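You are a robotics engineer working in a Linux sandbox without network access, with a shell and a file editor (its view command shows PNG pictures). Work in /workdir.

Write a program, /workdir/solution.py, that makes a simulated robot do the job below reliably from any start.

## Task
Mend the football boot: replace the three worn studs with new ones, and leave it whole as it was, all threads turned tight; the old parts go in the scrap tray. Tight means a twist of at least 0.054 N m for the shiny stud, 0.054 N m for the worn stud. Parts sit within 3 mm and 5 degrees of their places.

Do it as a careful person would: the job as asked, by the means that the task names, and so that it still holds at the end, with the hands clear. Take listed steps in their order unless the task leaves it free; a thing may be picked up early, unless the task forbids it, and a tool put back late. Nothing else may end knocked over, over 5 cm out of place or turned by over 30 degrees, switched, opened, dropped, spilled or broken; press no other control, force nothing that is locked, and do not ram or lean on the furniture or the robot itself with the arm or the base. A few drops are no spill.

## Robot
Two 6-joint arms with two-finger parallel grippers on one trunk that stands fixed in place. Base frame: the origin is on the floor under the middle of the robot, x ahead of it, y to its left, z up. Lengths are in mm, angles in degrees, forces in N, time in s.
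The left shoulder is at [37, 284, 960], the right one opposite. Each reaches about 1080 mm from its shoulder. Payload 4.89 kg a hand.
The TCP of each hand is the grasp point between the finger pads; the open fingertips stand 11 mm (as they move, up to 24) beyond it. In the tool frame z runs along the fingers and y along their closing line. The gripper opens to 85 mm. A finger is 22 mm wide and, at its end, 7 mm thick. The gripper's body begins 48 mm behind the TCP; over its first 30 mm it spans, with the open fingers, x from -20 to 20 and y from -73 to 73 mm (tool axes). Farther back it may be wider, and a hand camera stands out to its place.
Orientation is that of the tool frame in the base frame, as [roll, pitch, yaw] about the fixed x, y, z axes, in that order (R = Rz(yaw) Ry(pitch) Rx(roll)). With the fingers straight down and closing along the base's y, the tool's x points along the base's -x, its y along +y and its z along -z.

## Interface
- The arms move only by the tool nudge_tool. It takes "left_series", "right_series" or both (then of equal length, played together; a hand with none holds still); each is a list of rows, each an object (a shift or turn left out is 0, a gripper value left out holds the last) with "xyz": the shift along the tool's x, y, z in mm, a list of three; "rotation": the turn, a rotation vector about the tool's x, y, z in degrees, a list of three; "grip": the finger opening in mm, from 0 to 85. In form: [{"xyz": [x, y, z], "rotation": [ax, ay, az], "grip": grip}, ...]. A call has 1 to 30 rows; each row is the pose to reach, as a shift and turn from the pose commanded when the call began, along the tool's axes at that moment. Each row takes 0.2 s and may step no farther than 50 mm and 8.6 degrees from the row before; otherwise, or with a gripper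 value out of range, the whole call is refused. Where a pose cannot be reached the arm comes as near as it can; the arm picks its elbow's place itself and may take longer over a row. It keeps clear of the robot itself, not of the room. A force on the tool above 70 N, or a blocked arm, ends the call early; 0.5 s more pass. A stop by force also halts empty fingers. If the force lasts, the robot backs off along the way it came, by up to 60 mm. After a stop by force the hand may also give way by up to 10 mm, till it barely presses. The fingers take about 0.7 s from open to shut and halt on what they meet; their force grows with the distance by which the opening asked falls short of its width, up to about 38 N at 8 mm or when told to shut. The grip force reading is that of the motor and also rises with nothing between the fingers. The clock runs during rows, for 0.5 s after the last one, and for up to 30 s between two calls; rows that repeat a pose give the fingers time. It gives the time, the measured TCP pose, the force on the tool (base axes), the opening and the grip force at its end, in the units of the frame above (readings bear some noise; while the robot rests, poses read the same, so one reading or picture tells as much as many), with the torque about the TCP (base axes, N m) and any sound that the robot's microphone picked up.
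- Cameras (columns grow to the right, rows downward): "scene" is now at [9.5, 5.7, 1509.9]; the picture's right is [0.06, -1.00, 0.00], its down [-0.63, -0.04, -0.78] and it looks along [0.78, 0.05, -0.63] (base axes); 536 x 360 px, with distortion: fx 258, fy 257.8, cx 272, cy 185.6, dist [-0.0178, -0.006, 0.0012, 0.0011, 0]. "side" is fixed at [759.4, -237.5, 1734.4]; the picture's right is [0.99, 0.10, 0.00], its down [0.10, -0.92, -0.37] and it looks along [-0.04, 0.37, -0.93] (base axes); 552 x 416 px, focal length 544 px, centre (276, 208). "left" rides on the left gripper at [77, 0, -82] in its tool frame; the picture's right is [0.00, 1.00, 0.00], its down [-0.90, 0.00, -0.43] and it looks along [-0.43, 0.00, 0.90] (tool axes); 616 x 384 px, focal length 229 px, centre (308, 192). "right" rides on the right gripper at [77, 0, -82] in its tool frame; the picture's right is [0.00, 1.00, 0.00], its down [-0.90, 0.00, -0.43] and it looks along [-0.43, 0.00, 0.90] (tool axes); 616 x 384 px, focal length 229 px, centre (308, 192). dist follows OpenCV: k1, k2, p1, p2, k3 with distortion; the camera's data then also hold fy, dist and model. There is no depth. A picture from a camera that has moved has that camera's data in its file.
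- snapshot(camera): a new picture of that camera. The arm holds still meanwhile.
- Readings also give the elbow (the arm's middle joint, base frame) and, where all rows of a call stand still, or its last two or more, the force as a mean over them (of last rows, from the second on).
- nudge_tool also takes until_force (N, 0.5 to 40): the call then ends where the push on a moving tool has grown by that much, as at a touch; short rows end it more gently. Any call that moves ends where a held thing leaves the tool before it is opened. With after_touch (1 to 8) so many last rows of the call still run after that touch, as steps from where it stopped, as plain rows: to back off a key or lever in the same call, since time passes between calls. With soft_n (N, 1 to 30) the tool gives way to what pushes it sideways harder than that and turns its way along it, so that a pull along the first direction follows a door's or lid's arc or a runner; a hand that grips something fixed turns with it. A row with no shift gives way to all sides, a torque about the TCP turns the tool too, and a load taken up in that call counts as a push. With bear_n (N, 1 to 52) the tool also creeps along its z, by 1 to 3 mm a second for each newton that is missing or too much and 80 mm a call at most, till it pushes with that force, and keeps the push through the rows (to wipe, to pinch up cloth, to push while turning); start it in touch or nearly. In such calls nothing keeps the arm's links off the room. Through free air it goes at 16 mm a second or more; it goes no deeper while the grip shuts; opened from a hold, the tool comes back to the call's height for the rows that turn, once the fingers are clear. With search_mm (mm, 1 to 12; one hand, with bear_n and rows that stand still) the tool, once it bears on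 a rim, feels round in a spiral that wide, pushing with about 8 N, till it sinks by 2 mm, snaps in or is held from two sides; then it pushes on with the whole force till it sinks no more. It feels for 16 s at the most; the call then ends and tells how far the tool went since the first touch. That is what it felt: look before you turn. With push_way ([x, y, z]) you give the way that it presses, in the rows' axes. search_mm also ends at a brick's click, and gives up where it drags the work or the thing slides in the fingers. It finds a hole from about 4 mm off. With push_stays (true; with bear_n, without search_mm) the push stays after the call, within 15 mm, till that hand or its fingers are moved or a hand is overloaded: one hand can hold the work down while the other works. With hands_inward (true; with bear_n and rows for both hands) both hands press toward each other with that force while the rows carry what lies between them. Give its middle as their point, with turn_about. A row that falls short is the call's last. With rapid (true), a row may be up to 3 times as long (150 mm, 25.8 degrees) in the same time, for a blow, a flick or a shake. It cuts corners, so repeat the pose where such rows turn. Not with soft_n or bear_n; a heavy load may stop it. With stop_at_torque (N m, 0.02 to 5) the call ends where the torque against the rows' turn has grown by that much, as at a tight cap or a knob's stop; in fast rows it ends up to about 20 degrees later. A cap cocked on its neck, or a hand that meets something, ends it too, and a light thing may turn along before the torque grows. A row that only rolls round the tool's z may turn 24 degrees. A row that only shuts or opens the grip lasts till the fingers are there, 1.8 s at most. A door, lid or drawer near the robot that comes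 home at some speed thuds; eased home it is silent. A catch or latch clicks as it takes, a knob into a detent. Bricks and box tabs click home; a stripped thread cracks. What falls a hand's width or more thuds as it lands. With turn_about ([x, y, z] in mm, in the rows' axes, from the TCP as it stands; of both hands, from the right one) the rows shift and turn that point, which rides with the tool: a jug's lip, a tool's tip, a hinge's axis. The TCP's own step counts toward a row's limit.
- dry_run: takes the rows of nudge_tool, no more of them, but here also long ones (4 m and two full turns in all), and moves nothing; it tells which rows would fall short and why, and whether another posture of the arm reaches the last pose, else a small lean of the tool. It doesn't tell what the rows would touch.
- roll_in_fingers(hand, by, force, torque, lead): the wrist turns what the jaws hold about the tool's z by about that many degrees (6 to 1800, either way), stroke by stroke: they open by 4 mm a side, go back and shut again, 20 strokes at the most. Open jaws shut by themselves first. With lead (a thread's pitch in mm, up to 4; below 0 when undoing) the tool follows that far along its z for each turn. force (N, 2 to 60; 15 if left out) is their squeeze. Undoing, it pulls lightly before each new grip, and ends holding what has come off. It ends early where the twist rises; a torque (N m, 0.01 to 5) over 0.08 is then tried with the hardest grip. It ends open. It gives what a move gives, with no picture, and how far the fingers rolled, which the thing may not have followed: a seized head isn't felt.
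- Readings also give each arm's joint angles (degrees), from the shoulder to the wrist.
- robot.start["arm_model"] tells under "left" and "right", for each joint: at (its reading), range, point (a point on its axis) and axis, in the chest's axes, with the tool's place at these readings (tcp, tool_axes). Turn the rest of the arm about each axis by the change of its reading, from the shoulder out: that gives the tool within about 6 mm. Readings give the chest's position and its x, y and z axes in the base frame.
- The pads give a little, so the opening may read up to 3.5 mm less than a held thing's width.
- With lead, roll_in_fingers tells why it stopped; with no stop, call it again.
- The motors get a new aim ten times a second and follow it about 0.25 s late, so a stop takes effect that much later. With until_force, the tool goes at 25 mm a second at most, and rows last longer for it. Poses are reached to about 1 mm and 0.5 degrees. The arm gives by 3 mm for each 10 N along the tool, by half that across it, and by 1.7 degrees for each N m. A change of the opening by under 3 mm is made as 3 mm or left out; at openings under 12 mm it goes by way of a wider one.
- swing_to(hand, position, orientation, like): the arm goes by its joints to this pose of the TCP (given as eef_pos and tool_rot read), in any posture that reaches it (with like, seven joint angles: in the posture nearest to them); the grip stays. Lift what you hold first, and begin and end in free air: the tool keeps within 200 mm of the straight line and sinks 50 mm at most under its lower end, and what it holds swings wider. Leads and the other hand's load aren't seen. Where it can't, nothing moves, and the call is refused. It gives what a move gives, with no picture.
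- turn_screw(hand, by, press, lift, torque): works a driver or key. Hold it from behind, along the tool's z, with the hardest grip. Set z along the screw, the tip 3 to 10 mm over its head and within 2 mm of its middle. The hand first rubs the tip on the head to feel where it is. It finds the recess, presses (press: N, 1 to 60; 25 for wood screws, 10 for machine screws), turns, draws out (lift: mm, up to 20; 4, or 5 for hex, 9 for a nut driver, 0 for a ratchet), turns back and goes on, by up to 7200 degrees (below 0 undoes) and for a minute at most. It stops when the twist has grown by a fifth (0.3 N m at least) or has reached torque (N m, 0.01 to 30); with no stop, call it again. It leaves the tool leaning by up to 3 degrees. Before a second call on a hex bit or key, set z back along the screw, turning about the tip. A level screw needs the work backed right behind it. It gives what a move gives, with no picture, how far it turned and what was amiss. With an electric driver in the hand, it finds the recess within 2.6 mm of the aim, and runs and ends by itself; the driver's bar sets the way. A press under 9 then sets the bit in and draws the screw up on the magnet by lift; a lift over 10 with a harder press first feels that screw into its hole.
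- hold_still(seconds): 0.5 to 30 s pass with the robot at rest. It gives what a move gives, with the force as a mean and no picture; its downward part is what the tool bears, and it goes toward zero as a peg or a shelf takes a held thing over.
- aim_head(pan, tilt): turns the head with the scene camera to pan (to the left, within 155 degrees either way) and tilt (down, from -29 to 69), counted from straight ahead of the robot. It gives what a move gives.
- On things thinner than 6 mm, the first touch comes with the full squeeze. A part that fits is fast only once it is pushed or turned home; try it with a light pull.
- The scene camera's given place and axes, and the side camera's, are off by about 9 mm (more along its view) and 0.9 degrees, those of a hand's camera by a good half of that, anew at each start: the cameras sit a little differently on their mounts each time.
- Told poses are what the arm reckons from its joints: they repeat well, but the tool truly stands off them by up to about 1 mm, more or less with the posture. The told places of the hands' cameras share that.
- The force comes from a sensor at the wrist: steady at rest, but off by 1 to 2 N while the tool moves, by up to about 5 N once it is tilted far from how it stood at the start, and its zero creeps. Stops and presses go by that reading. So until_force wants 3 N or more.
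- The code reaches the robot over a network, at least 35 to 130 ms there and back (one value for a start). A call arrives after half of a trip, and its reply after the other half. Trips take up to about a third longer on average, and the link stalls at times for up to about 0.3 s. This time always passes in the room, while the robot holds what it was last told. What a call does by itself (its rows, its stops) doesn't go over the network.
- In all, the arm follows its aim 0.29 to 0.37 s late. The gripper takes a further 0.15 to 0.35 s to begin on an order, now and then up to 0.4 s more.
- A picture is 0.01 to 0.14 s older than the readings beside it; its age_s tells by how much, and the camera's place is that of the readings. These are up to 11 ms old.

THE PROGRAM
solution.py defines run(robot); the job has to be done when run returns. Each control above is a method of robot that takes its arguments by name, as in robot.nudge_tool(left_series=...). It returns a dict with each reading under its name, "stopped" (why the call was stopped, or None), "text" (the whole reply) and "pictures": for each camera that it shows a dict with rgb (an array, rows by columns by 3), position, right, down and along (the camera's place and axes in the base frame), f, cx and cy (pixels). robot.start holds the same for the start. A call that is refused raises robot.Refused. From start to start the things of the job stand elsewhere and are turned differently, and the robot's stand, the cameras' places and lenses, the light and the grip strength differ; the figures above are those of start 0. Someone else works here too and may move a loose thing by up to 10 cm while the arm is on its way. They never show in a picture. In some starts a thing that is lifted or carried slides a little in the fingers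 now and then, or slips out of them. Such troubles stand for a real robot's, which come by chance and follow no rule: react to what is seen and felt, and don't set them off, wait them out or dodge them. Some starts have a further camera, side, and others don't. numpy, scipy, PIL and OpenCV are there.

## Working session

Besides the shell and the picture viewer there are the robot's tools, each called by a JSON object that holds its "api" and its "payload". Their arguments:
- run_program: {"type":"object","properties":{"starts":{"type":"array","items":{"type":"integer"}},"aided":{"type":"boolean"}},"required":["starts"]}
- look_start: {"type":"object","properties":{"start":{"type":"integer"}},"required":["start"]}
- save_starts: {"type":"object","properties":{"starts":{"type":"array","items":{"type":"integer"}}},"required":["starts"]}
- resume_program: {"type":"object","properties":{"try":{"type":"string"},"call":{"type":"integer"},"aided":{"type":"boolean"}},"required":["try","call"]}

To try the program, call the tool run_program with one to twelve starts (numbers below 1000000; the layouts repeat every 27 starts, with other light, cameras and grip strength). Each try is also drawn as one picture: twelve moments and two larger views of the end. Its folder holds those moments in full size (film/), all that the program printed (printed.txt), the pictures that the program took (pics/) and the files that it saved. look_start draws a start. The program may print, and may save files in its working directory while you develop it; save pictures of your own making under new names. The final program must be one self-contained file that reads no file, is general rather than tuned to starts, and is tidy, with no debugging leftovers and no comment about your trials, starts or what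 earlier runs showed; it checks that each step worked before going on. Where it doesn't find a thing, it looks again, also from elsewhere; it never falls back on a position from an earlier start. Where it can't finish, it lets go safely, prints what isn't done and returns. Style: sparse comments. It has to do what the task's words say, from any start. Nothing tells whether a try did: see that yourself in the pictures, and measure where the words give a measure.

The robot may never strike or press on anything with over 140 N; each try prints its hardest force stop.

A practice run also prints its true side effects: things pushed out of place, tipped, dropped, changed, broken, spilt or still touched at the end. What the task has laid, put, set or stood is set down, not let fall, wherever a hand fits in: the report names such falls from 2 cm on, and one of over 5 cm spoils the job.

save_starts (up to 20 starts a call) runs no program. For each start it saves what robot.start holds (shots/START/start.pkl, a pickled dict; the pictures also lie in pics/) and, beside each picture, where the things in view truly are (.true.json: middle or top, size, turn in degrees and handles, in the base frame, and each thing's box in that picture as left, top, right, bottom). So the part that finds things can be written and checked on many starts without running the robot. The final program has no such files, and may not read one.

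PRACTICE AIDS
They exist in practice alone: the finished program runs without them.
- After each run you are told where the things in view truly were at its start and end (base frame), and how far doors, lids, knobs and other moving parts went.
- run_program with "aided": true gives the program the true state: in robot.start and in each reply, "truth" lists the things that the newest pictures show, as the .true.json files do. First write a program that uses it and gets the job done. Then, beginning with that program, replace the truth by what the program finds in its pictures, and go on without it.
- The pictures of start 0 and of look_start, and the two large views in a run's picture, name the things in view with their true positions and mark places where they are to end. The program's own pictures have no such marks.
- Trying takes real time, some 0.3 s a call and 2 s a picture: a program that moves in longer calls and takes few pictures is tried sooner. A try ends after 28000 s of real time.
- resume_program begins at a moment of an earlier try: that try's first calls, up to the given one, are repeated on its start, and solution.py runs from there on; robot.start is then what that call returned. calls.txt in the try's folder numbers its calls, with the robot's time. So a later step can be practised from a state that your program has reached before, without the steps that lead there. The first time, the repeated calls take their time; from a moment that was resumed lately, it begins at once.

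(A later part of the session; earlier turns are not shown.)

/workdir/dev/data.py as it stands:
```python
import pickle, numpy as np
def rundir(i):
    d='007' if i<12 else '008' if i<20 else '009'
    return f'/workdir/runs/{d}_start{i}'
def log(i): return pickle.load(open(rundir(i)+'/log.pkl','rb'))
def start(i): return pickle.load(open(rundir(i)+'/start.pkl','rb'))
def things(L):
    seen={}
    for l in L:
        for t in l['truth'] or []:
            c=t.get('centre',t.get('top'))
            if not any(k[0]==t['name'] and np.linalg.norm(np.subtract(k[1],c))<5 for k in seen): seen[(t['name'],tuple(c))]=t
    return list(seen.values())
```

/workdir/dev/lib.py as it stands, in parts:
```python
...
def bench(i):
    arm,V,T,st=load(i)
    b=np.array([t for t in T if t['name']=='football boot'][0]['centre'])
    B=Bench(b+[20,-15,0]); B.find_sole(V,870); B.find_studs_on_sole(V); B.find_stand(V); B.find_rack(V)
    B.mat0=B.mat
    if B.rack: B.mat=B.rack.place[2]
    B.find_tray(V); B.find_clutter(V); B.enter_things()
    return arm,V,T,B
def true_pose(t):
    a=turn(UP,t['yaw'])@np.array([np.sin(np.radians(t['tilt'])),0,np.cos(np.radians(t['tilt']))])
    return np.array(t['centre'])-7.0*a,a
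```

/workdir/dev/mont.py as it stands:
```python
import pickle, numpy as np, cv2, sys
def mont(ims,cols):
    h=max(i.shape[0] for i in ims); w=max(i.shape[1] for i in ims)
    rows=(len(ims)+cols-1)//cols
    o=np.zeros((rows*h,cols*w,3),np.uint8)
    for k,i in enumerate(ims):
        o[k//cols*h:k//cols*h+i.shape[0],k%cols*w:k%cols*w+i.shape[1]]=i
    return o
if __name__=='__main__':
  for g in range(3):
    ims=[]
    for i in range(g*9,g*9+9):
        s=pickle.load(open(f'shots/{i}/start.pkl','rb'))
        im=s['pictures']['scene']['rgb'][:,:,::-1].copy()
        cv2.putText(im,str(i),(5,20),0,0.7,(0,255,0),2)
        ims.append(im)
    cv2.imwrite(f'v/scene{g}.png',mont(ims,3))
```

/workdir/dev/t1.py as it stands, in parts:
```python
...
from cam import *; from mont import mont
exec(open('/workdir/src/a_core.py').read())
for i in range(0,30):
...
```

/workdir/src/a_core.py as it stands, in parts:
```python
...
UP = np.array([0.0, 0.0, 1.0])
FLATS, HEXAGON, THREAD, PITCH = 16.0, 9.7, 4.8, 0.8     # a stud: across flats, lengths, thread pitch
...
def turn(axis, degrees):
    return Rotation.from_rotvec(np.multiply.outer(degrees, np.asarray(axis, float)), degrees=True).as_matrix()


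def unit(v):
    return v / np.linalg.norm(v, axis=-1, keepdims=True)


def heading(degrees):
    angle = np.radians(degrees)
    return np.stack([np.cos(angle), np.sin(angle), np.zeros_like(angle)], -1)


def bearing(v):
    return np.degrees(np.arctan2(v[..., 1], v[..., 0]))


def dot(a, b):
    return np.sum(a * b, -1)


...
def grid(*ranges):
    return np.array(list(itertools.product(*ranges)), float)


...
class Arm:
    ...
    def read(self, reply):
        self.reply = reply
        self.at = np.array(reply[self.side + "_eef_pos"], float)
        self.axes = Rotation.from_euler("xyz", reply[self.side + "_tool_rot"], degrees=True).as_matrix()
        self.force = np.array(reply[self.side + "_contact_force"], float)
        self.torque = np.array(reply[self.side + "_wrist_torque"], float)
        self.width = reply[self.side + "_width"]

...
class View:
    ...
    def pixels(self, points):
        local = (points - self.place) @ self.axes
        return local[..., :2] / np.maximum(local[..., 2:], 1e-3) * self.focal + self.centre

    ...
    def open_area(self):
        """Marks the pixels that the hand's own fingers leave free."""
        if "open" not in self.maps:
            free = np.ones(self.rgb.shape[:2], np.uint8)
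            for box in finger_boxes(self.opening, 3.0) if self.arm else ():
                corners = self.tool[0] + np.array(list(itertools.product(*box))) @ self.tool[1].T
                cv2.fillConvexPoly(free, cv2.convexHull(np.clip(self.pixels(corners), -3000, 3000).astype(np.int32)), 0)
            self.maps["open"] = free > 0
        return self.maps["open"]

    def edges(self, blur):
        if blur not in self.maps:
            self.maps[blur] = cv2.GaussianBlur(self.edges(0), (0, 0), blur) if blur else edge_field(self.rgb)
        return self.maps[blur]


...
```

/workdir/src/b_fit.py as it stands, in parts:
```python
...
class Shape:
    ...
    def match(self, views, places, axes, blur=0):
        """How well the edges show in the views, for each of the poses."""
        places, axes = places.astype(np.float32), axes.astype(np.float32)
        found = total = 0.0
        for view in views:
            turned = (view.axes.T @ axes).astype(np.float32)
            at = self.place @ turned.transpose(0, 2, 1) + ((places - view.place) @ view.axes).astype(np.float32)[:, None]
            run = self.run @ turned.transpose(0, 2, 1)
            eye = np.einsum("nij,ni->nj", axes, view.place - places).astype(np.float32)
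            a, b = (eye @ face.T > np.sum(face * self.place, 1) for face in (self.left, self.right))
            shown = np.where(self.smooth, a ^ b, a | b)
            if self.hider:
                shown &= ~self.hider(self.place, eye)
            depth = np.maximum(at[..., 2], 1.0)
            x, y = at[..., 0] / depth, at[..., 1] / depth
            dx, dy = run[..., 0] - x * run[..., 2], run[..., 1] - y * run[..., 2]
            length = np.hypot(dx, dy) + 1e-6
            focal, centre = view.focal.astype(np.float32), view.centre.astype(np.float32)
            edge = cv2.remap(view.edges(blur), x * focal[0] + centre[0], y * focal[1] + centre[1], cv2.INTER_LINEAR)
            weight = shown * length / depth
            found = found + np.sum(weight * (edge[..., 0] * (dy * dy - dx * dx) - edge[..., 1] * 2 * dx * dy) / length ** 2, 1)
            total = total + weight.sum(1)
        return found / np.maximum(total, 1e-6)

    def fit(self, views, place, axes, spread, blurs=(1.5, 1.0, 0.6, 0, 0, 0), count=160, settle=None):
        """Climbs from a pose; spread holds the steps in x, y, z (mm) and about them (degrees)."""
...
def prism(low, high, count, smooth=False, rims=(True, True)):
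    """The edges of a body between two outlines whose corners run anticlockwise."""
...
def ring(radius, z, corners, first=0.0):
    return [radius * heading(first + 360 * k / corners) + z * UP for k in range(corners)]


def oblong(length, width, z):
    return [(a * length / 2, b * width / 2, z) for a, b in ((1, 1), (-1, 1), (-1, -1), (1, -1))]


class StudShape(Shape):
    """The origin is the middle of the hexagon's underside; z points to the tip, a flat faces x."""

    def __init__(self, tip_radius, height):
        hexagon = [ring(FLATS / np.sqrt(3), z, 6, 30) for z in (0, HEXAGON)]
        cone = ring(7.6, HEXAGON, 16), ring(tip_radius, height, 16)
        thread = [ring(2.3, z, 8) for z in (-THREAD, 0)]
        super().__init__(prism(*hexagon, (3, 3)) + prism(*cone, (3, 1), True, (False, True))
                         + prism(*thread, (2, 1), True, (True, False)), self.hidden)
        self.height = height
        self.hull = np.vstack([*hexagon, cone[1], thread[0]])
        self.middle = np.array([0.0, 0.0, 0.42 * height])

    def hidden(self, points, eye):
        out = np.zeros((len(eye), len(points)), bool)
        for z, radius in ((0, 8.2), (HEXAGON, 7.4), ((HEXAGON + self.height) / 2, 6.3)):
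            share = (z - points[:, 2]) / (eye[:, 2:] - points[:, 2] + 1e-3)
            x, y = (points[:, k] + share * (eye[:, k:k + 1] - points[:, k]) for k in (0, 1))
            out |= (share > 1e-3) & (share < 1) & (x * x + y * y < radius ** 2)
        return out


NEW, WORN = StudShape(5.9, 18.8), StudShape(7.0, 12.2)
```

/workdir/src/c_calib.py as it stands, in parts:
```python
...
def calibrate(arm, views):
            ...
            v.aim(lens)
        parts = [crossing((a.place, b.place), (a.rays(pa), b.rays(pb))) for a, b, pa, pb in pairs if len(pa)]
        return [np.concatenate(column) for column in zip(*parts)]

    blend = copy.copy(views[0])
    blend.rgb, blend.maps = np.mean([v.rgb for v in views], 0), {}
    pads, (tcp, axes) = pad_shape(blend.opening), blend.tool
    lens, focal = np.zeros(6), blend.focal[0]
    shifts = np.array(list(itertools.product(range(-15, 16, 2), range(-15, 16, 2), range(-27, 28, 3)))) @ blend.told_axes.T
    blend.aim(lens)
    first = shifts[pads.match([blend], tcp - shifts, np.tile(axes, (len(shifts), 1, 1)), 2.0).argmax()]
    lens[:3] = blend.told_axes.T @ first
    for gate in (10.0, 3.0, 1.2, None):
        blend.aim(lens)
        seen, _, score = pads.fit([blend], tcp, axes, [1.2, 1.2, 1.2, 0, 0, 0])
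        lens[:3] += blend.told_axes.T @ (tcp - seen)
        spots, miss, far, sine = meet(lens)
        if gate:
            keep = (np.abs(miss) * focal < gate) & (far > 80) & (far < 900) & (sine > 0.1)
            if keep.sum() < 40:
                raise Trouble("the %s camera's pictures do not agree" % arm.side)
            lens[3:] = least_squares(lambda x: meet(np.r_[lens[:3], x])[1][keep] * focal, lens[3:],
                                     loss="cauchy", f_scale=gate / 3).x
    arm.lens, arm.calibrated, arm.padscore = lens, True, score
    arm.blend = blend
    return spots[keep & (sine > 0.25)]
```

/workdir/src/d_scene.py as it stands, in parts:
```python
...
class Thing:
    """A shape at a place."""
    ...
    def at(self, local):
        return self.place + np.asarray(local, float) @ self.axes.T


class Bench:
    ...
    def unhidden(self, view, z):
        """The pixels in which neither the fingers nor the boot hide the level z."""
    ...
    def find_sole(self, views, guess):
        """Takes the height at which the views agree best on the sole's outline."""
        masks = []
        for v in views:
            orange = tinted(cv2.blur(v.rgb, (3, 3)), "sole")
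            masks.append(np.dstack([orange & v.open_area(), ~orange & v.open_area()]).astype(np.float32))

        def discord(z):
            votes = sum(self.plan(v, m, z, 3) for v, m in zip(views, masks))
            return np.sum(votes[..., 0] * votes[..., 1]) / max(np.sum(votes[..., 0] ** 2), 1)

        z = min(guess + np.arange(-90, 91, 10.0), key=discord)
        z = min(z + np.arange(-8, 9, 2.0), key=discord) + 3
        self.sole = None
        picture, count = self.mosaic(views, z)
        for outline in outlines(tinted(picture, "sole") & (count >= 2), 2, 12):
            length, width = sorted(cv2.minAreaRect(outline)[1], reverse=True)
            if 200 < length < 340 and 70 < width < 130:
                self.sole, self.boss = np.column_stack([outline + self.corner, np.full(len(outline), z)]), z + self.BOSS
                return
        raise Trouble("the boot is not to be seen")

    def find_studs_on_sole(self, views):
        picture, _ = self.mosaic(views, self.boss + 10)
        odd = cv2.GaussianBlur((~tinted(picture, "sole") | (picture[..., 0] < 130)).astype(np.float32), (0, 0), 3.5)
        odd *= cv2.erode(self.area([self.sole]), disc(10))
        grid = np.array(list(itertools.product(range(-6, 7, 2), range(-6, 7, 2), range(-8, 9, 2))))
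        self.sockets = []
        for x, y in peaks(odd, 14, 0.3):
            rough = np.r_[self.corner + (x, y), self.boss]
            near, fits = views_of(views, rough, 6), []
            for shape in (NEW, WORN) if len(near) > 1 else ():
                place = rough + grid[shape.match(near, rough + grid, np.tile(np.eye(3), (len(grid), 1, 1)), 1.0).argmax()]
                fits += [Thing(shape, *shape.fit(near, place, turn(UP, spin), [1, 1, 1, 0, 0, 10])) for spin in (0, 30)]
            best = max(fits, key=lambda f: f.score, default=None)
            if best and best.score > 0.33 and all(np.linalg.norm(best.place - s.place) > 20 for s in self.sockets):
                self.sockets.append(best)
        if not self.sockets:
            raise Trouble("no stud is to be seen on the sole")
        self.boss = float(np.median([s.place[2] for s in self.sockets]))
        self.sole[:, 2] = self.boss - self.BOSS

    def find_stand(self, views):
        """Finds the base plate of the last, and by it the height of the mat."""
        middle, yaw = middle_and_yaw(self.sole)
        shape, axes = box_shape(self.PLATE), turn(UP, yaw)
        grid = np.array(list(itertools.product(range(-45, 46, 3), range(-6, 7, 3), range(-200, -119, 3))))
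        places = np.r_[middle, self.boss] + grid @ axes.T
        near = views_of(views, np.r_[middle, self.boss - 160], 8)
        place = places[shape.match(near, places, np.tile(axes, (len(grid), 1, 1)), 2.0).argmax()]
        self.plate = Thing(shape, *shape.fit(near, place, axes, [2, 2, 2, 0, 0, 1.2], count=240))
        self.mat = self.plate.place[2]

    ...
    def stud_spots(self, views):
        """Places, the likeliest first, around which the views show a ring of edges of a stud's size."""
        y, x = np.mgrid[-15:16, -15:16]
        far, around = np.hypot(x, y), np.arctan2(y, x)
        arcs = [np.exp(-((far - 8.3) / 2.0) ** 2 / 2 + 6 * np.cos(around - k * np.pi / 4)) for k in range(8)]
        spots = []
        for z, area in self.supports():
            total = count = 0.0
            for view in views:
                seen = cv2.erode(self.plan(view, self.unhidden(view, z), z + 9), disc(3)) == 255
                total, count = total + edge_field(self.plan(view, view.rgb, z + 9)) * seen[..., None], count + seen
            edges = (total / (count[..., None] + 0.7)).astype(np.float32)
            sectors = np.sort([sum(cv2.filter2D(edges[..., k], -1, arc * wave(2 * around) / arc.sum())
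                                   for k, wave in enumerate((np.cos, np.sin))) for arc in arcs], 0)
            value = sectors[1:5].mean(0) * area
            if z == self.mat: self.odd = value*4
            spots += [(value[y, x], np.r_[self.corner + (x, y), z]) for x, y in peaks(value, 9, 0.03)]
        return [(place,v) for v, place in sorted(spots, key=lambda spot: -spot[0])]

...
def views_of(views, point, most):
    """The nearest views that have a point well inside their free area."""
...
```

```bash
cd /workdir && python - <<'E'
p='src/b_fit.py'; s=open(p).read()
s=s.replace("length = np.hypot(dx, dy) + 1e-6","size = np.hypot(dx, dy) + 1e-6").replace("shown * length / depth","shown * size / depth").replace("/ length ** 2, 1)","/ size ** 2, 1)")
s=s.replace('''def oblong(length, width, z):
    return [(a * length / 2, b * width / 2, z)''','''def oblong(long, wide, z):
    return [(a * long / 2, b * wide / 2, z)''')
open(p,'w').write(s)
p='src/c_calib.py'; s=open(p).read()
s=s.replace("np.array(list(itertools.product(range(-15, 16, 2), range(-15, 16, 2), range(-27, 28, 3))))","grid(range(-15, 16, 2), range(-15, 16, 2), range(-27, 28, 3))")
s=s.replace("arm.lens, arm.calibrated, arm.padscore = lens, True, score\n    arm.blend = blend\n    return spots[keep & (sine > 0.25)]","arm.lens, arm.calibrated = lens, True")
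s=s.replace("seen, _, score = pads.fit([blend], tcp, axes, [1.2, 1.2, 1.2, 0, 0, 0])","seen = pads.fit([blend], tcp, axes, [1.2, 1.2, 1.2, 0, 0, 0])[0]")
open(p,'w').write(s)
p='src/a_core.py'; s=open(p).read()
s=s.replace("np.array(list(itertools.product(*box))) @","grid(*box) @")
open(p,'w').write(s)
p='src/d_scene.py'; s=open(p).read()
s=s.replace('''            length, width = sorted(cv2.minAreaRect(outline)[1], reverse=True)
            if 200 < length < 340 and 70 < width < 130:''','''            wide, long = sorted(cv2.minAreaRect(outline)[1])
            if 200 < long < 340 and 70 < wide < 130:''')
s=s.replace('''        grid = np.array(list(itertools.product(range(-6, 7, 2), range(-6, 7, 2), range(-8, 9, 2))))
''','''        shifts = grid(range(-6, 7, 2), range(-6, 7, 2), range(-8, 9, 2))
''').replace("place = rough + grid[shape.match(near, rough + grid, np.tile(np.eye(3), (len(grid), 1, 1)), 1.0).argmax()]","place = rough + shifts[shape.match(near, rough + shifts, np.eye(3), 1.0).argmax()]")
s=s.replace('''        grid = np.array(list(itertools.product(range(-45, 46, 3), range(-6, 7, 3), range(-200, -119, 3))))
        places = np.r_[middle, self.boss] + grid @ axes.T
''','''        places = np.r_[middle, self.boss] + grid(range(-45, 46, 3), range(-6, 7, 3), range(-200, -119, 3)) @ axes.T
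''').replace("np.tile(axes, (len(grid), 1, 1))","axes")
s=s.replace("return [(place,v) for v, place in","return [place for _, place in").replace("            if z == self.mat: self.odd = value*4\n","")
open(p,'w').write(s)
p='src/b_fit.py'; s=open(p).read()
s=s.replace("places, axes = places.astype(np.float32), axes.astype(np.float32)","places, axes = places.astype(np.float32), np.broadcast_to(axes, (len(places), 3, 3)).astype(np.float32)")
open(p,'w').write(s)
p='src/c_calib.py'; s=open(p).read()
s=s.replace("np.tile(axes, (len(shifts), 1, 1))","axes")
open(p,'w').write(s)
E
cat > src/e_studs.py <<'E'


def stud_axes(yaw, tilt, spin=0.0):
    return turn(UP, yaw) @ turn([0, 1, 0], tilt) @ turn(UP, spin)


def fit_loose_stud(views, spot, shape, thorough=True):
    """The likeliest pose of a stud near a spot of the level that carries it: lying, leaning, on its tip or in a hole."""
    def resting(middles, axes):
        places = middles - axes @ shape.middle
        places[:, 2] = spot[2] - (axes[:, 2] @ shape.hull.T).min(1)
        return places

    def plugged(middles, axes):
        return middles * [1, 1, 0] + spot[2] * UP

    every = range(0, 360, 20)
    kinds = [(grid(every, [90], [0]), resting, 0, 0.0, 3), (grid([0], [0], [0, 20, 40]), plugged, 0, 0.0, 1),
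             (grid([0], [180], [0, 20, 40]), resting, 3, 0.0, 1), (grid(every, [70, 108, 124], [0, 30]), resting, 6, 0.03, 4)]
    shifts, fits = grid(range(-6, 7, 2), range(-6, 7, 2), [0]), []
    for angles, settle, tipping, doubt, tries in kinds[:4 if thorough else 3]:
        axes = np.repeat(stud_axes(*angles.T), len(shifts), 0)
        middles = spot + np.tile(shifts, (len(angles), 1))
        scores = shape.match(views, settle(middles, axes), axes, 0.8).reshape(len(angles), -1)
        for k in np.argsort(-scores.max(1))[:tries if thorough else 1]:
            first = k * len(shifts) + scores[k].argmax()
            place, R, score = shape.fit(views, middles[first], axes[first], [0.9, 0.9, 0, tipping, tipping, 8],
                                        (0.8, 0.6, 0, 0, 0, 0), 240 if tipping else 96, settle)
            fits.append(Thing(shape, place, R, score - doubt))
    best = max(fits, key=lambda f: f.score)
    best.level = spot[2]
    return best
E
cat > dev/t_st.py <<'E'
from lib import *
import os
for i in map(int,sys.argv[1:]):
    arm,V,T,B=bench(i); t=time.time()
    S=B.stud_spots(V)[:12]; tr=[tt for tt in T if tt['name']=='shiny stud' and tt['centre'][2]<850]
    out=[];fal=[]
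    for s in S:
        near=views_of([v for v in V if (lambda u:u[tuple(np.clip(np.rint(v.pixels(s+8*UP)).astype(int),0,[615,383])[::-1])])(B.unhidden(v,s[2]))],s+8*UP,5)
        if len(near)<2: continue
        f=fit_loose_stud(near,s,NEW,False)
        k=[tt for tt in tr if np.linalg.norm(np.array(tt['centre'])-s-8*UP)<10]
        if k:
            g=fit_loose_stud(near,s,NEW); p,a=true_pose(k[0])
            out.append('[%.2f %.2f t%d/%d e%.1f a%.0f]'%(f.score,g.score,k[0]['tilt'],np.degrees(np.arccos(g.axes[2,2])),np.linalg.norm(g.at([0,0,7])-k[0]['centre']),np.degrees(np.arccos(np.clip(a@g.axes[:,2],-1,1)))))
        else: fal.append(f.score)
    print(i,*out,np.sort(fal)[::-1][:3],'%.1f'%(time.time()-t),flush=True)
E
cd dev; (python t_st.py $(seq 0 13) > /tmp/a.txt &) ; python t_st.py $(seq 14 26) > /tmp/b.txt; sleep 15; cat /tmp/a.txt /tmp/b.txt
```

```text
0 [0.40 0.69 t113/109 e0.9 a118] [0.69 0.69 t90/89 e1.2 a8] [0.63 0.65 t90/93 e1.4 a3] [0.57 0.32 0.3 ] 7.6
1 [0.75 0.75 t90/89 e2.0 a88] [0.56 0.60 t90/95 e2.2 a6] [0.60 0.60 t90/89 e1.5 a90] [0.52 0.4  0.4 ] 7.4
2 [0.69 0.69 t0/0 e0.8 a0] [0.69 0.69 t0/0 e1.0 a0] [0.40 0.69 t115/117 e1.8 a109] [0.52 0.34 0.29] 7.6
3 [0.61 0.61 t90/89 e1.8 a0] [0.67 0.67 t90/89 e1.5 a1] [0.42 0.46 t90/126 e5.6 a141] [0.49 0.35 0.28] 7.6
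4 [0.55 0.55 t90/89 e1.4 a4] [0.61 0.61 t90/89 e1.3 a2] [0.56 0.56 t90/89 e0.7 a6] [0.45 0.44 0.32] 7.7
5 [0.65 0.65 t90/89 e0.6 a0] [0.76 0.76 t90/89 e0.6 a21] [0.64 0.64 t90/89 e1.1 a1] [0.57 0.32 0.28] 7.3
14 [0.44 0.44 t90/169 e7.1 a100] [0.38 0.48 t111/115 e2.7 a28] [0.33 0.40 t90/89 e1.9 a2] [0.39 0.31 0.28] 7.6
15 [0.76 0.80 t90/96 e2.5 a7] [0.73 0.73 t90/89 e1.8 a0] [0.72 0.72 t90/94 e2.6 a6] [0.4  0.29 0.28] 7.6
16 [0.40 0.51 t90/101 e2.2 a83] [0.43 0.48 t106/107 e1.4 a77] [0.45 0.48 t90/96 e1.9 a7] [0.48 0.4  0.3 ] 7.8
17 [0.48 0.66 t128/128 e1.4 a2] [0.67 0.67 t90/89 e1.1 a0] [0.68 0.68 t90/89 e1.1 a10] [0.35 0.35 0.34] 7.4
18 [0.64 0.64 t90/89 e0.3 a1] [0.64 0.64 t90/89 e0.5 a0] [0.72 0.72 t90/89 e0.5 a1] [0.53 0.35 0.31] 7.3
19 [0.43 0.43 t90/140 e6.6 a130] [0.48 0.48 t90/89 e2.0 a89] [0.49 0.49 t90/164 e6.8 a76] [0.4  0.35 0.31] 7.6
20 [0.73 0.73 t173/179 e1.4 a8] [0.51 0.51 t90/89 e4.7 a89] [0.51 0.51 t90/89 e1.6 a1] [0.35 0.29 0.26] 6.9
21 [0.57 0.58 t90/95 e1.9 a7] [0.46 0.46 t75/167 e4.9 a104] [0.49 0.51 t90/95 e2.5 a6] [0.3  0.26 0.23] 7.0
22 [0.49 0.49 t90/89 e1.9 a90] [0.47 0.55 t106/109 e2.0 a77] [0.60 0.60 t90/89 e1.3 a3] [0.28 0.24 0.24] 6.2
23 [0.61 0.61 t0/0 e1.3 a0] [0.69 0.69 t90/89 e1.4 a180] [0.58 0.58 t90/89 e1.5 a0] [0.58 0.39 0.27] 6.4
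24 [0.62 0.62 t0/0 e0.5 a0] [0.57 0.57 t90/102 e1.3 a13] [0.55 0.56 t90/101 e1.7 a11] [0.35 0.27 0.26] 7.0
25 [0.52 0.52 t90/89 e1.5 a33] [0.60 0.60 t90/89 e2.1 a1] [0.37 0.40 t90/89 e4.6 a2] [0.45 0.27 0.25] 7.2
26 [0.66 0.66 t0/0 e1.9 a0] [0.43 0.45 t92/62 e2.7 a105] [0.50 0.54 t90/97 e2.5 a8] [0.43 0.32 0.29] 6.9/workdir/dev/t_st.py:14: RuntimeWarning: invalid value encountered in arccos
  out.append('[%.2f %.2f t%d/%d e%.1f a%.0f]'%(f.score,g.score,k[0]['tilt'],np.degrees(np.arccos(g.axes[2,2])),np.linalg.norm(g.at([0,0,7])-k[0]['centre']),np.degrees(np.arccos(np.clip(a@g.axes[:,2],-1,1)))))
Traceback (most recent call last):
  File "/workdir/dev/t_st.py", line 14, in <module>
    out.append('[%.2f %.2f t%d/%d e%.1f a%.0f]'%(f.score,g.score,k[0]['tilt'],np.degrees(np.arccos(g.axes[2,2])),np.linalg.norm(g.at([0,0,7])-k[0]['centre']),np.degrees(np.arccos(np.clip(a@g.axes[:,2],-1,1)))))
               ~~~~~~~~~~~~~~~~~~~~~~~~~~~~~~~~^~~~~~~~~~~~~~~~~~~~~~~~~~~~~~~~~~~~~~~~~~~~~~~~~~~~~~~~~~~~~~~~~~~~~~~~~~~~~~~~~~~~~~~~~~~~~~~~~~~~~~~~~~~~~~~~~~~~~~~~~~~~~~~~~~~~~~~~~~~~~~~~~~~~~~~~~~~~~~~~~~
ValueError: cannot convert float NaN to integer
```

```bash
cd /workdir/dev && cat >> lib.py <<'E'
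def overlay(v,th,size=22,z=6,centre=None,draw=True):
    c=v.pixels(th.at(th.shape.middle) if centre is None else centre); x0,y0=np.rint(c).astype(int)-size
    M=np.array([[z,0,-x0*z+(z-1)/2],[0,z,-y0*z+(z-1)/2]],float)
    im=cv2.warpAffine(np.ascontiguousarray(v.rgb[:,:,::-1]),M,(2*size*z,)*2,flags=cv2.INTER_CUBIC)
    if draw:
        s=th.shape; eye=(v.place-th.place)@th.axes
        a,b=(f@eye>np.sum(f*s.place,1) for f in (s.left,s.right)); sh=np.where(s.smooth,a^b,a|b)
        if s.hider: sh&=~s.hider(s.place,eye[None].astype(np.float32))[0]
        for p in v.pixels(th.at(s.place[sh])): cv2.circle(im,tuple(np.rint(M@[*p,1]).astype(int)),1,(0,255,0),-1)
    return im
def label(im,t): cv2.putText(im,t,(2,14),0,0.45,(0,255,255),1); return im
E
cat > t_st2.py <<'E'
from lib import *
ims=[]
for i in map(int,sys.argv[1:]):
    arm,V,T,B=bench(i)
    S=B.stud_spots(V)[:8]; tr=[tt for tt in T if tt['name']=='shiny stud' and tt['centre'][2]<850]
    for s in S:
        near=views_of([v for v in V if (lambda u:u[tuple(np.clip(np.rint(v.pixels(s+8*UP)).astype(int),0,[615,383])[::-1])])(B.unhidden(v,s[2]))],s+8*UP,5)
        if len(near)<2: continue
        g=fit_loose_stud(near,s,NEW)
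        k=[tt for tt in tr if np.linalg.norm(np.array(tt['centre'])-s-8*UP)<10]
        if k or g.score>0.45:
            t='%d %.2f y%d t%d'%(i,g.score,bearing(g.axes[:,2]),np.degrees(np.arccos(np.clip(g.axes[2,2],-1,1))))
            t2='y%d t%d'%(k[0]['yaw'],k[0]['tilt']) if k else 'false'
            ims+=[label(overlay(near[0],g,19,6,draw=False),t),label(overlay(near[0],g,19,6),t2),overlay(near[1],g,19,6),overlay(near[-1],g,19,6)]
cv2.imwrite('/workdir/v/m.png',mont(ims,8))
E
python t_st2.py 1 3 14 19
```

```text
(no output)
```

View /workdir/v/m.png

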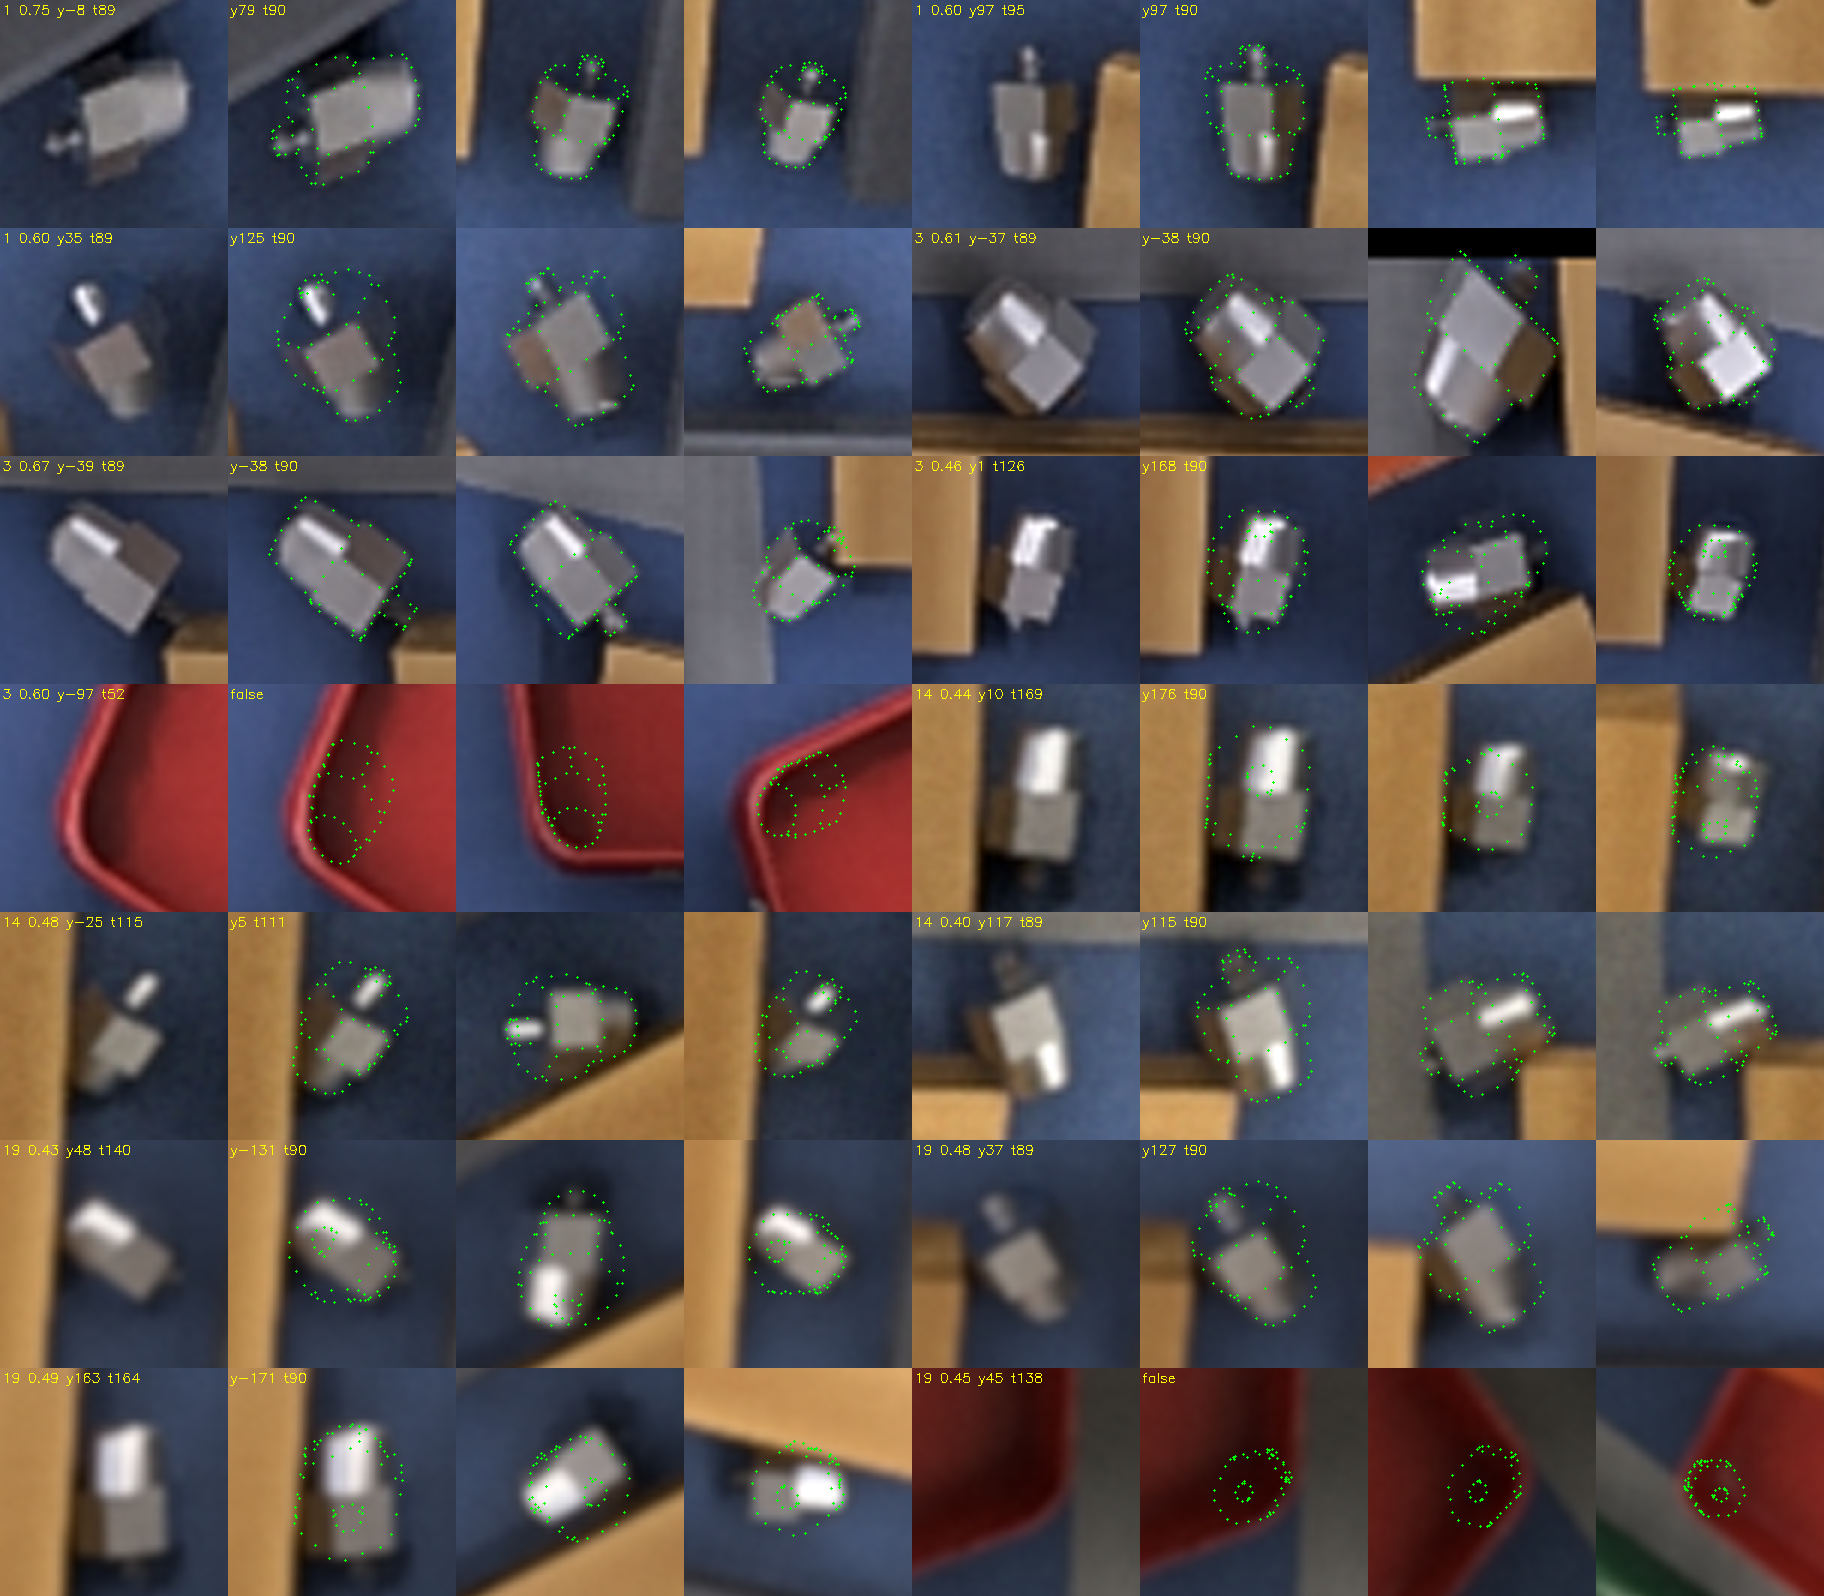

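```bash
cd /workdir && python - <<'E'
p='src/b_fit.py'; s=open(p).read()
a=s.index('class StudShape'); b=s.index('    def hidden(self')
s=s[:a]+'''class StudShape(Shape):
    """The origin is the middle of the hexagon's underside; z points to the tip, a flat faces x."""

    def __init__(self, tip_radius, height):
        hexagon = [ring(FLATS / np.sqrt(3), z, 6, 30) for z in (0, HEXAGON)]
        cone = ring(7.6, HEXAGON, 16), ring(tip_radius, height, 16)
        thread = [ring(2.3, z, 8) for z in (-THREAD, 0)]
        super().__init__(prism(*hexagon, (3, 3)) + prism(*cone, (3, 1), True, (False, True))
                         + prism(*thread, (2, 1), True, (True, False)), self.hidden)
        self.height = height
        self.hull = np.vstack([*hexagon, cone[1], thread[0]])
        self.middle = np.array([0.0, 0.0, 0.42 * height])
        faces = [(8 * heading(a) + side * heading(a + 90) + z * UP, heading(a), 22.0)
                 for a, side, z in grid(range(0, 360, 60), (-2.4, 2.4), (2.3, 7.4))]
        faces += [((7.6 + (tip_radius - 7.6) * share) * heading(a) + (HEXAGON + (height - HEXAGON) * share) * UP,
                   unit((height - HEXAGON) * heading(a) + (7.6 - tip_radius) * UP), 1.8 * (height - HEXAGON))
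                  for a, share in grid(range(0, 360, 30), (0.25, 0.75))]
        faces += [(place, way, area) for radius, z, way, area in ((0.65 * tip_radius, height, UP, tip_radius ** 2 / 2),
                                                                  (6.0, 0, -UP, 34.0)) for place in ring(radius, z, 6)]
        self.patches = [np.array(column, np.float32) for column in zip(*faces)]

    def match(self, views, places, axes, blur=0):
        """Adds to the edges how grey those faces look that mirror the room above."""
        at, normal = (np.broadcast_to(part @ np.swapaxes(axes, -1, -2), (len(places), *part.shape)) for part in self.patches[:2])
        grey = 0.0
        for view in views:
            sight = unit(view.place - places)[:, None]
            facing = dot(normal, sight)
            upward = np.clip((2 * facing * normal[..., 2] - sight[..., 2]) / 0.4, 0, 1)
            shine = cv2.remap(view.greyness(), view.pixels(places[:, None] + at).astype(np.float32), None, cv2.INTER_LINEAR)
            grey = grey + (np.maximum(facing, 0) * upward * shine) @ self.patches[2]
        return super().match(views, places, axes, blur) + GW * grey / len(views) / 200

'''+s[b:]
s="GW=0.3\n"+s
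open(p,'w').write(s)
p='src/a_core.py'; s=open(p).read()
s=s.replace('''    def edges(self, blur):''','''    def greyness(self):
        """From 1 for grey to -1 for coloured."""
        if "grey" not in self.maps:
            rgb = cv2.GaussianBlur(self.rgb.astype(np.float32), (0, 0), 0.6)
            self.maps["grey"] = np.clip((0.28 - np.ptp(rgb, axis=2) / (rgb.max(2) + 5)) / 0.12, -1, 1)
        return self.maps["grey"]

    def edges(self, blur):''')
open(p,'w').write(s)
E
cd dev; sed -i 's/np.degrees(np.arccos(g.axes\[2,2\]))/np.degrees(np.arccos(np.clip(g.axes[2,2],-1,1)))/' t_st.py
sed -i 's/a%.0f\]/a%.0f]/; s/np.degrees(np.arccos(np.clip(a@g.axes\[:,2\],-1,1)))/(bearing(g.axes[:,2])-k[0]["yaw"]+45)%90-45/' t_st.py
python t_st2.py 1 3 14 19
```

```text
(no output)
```

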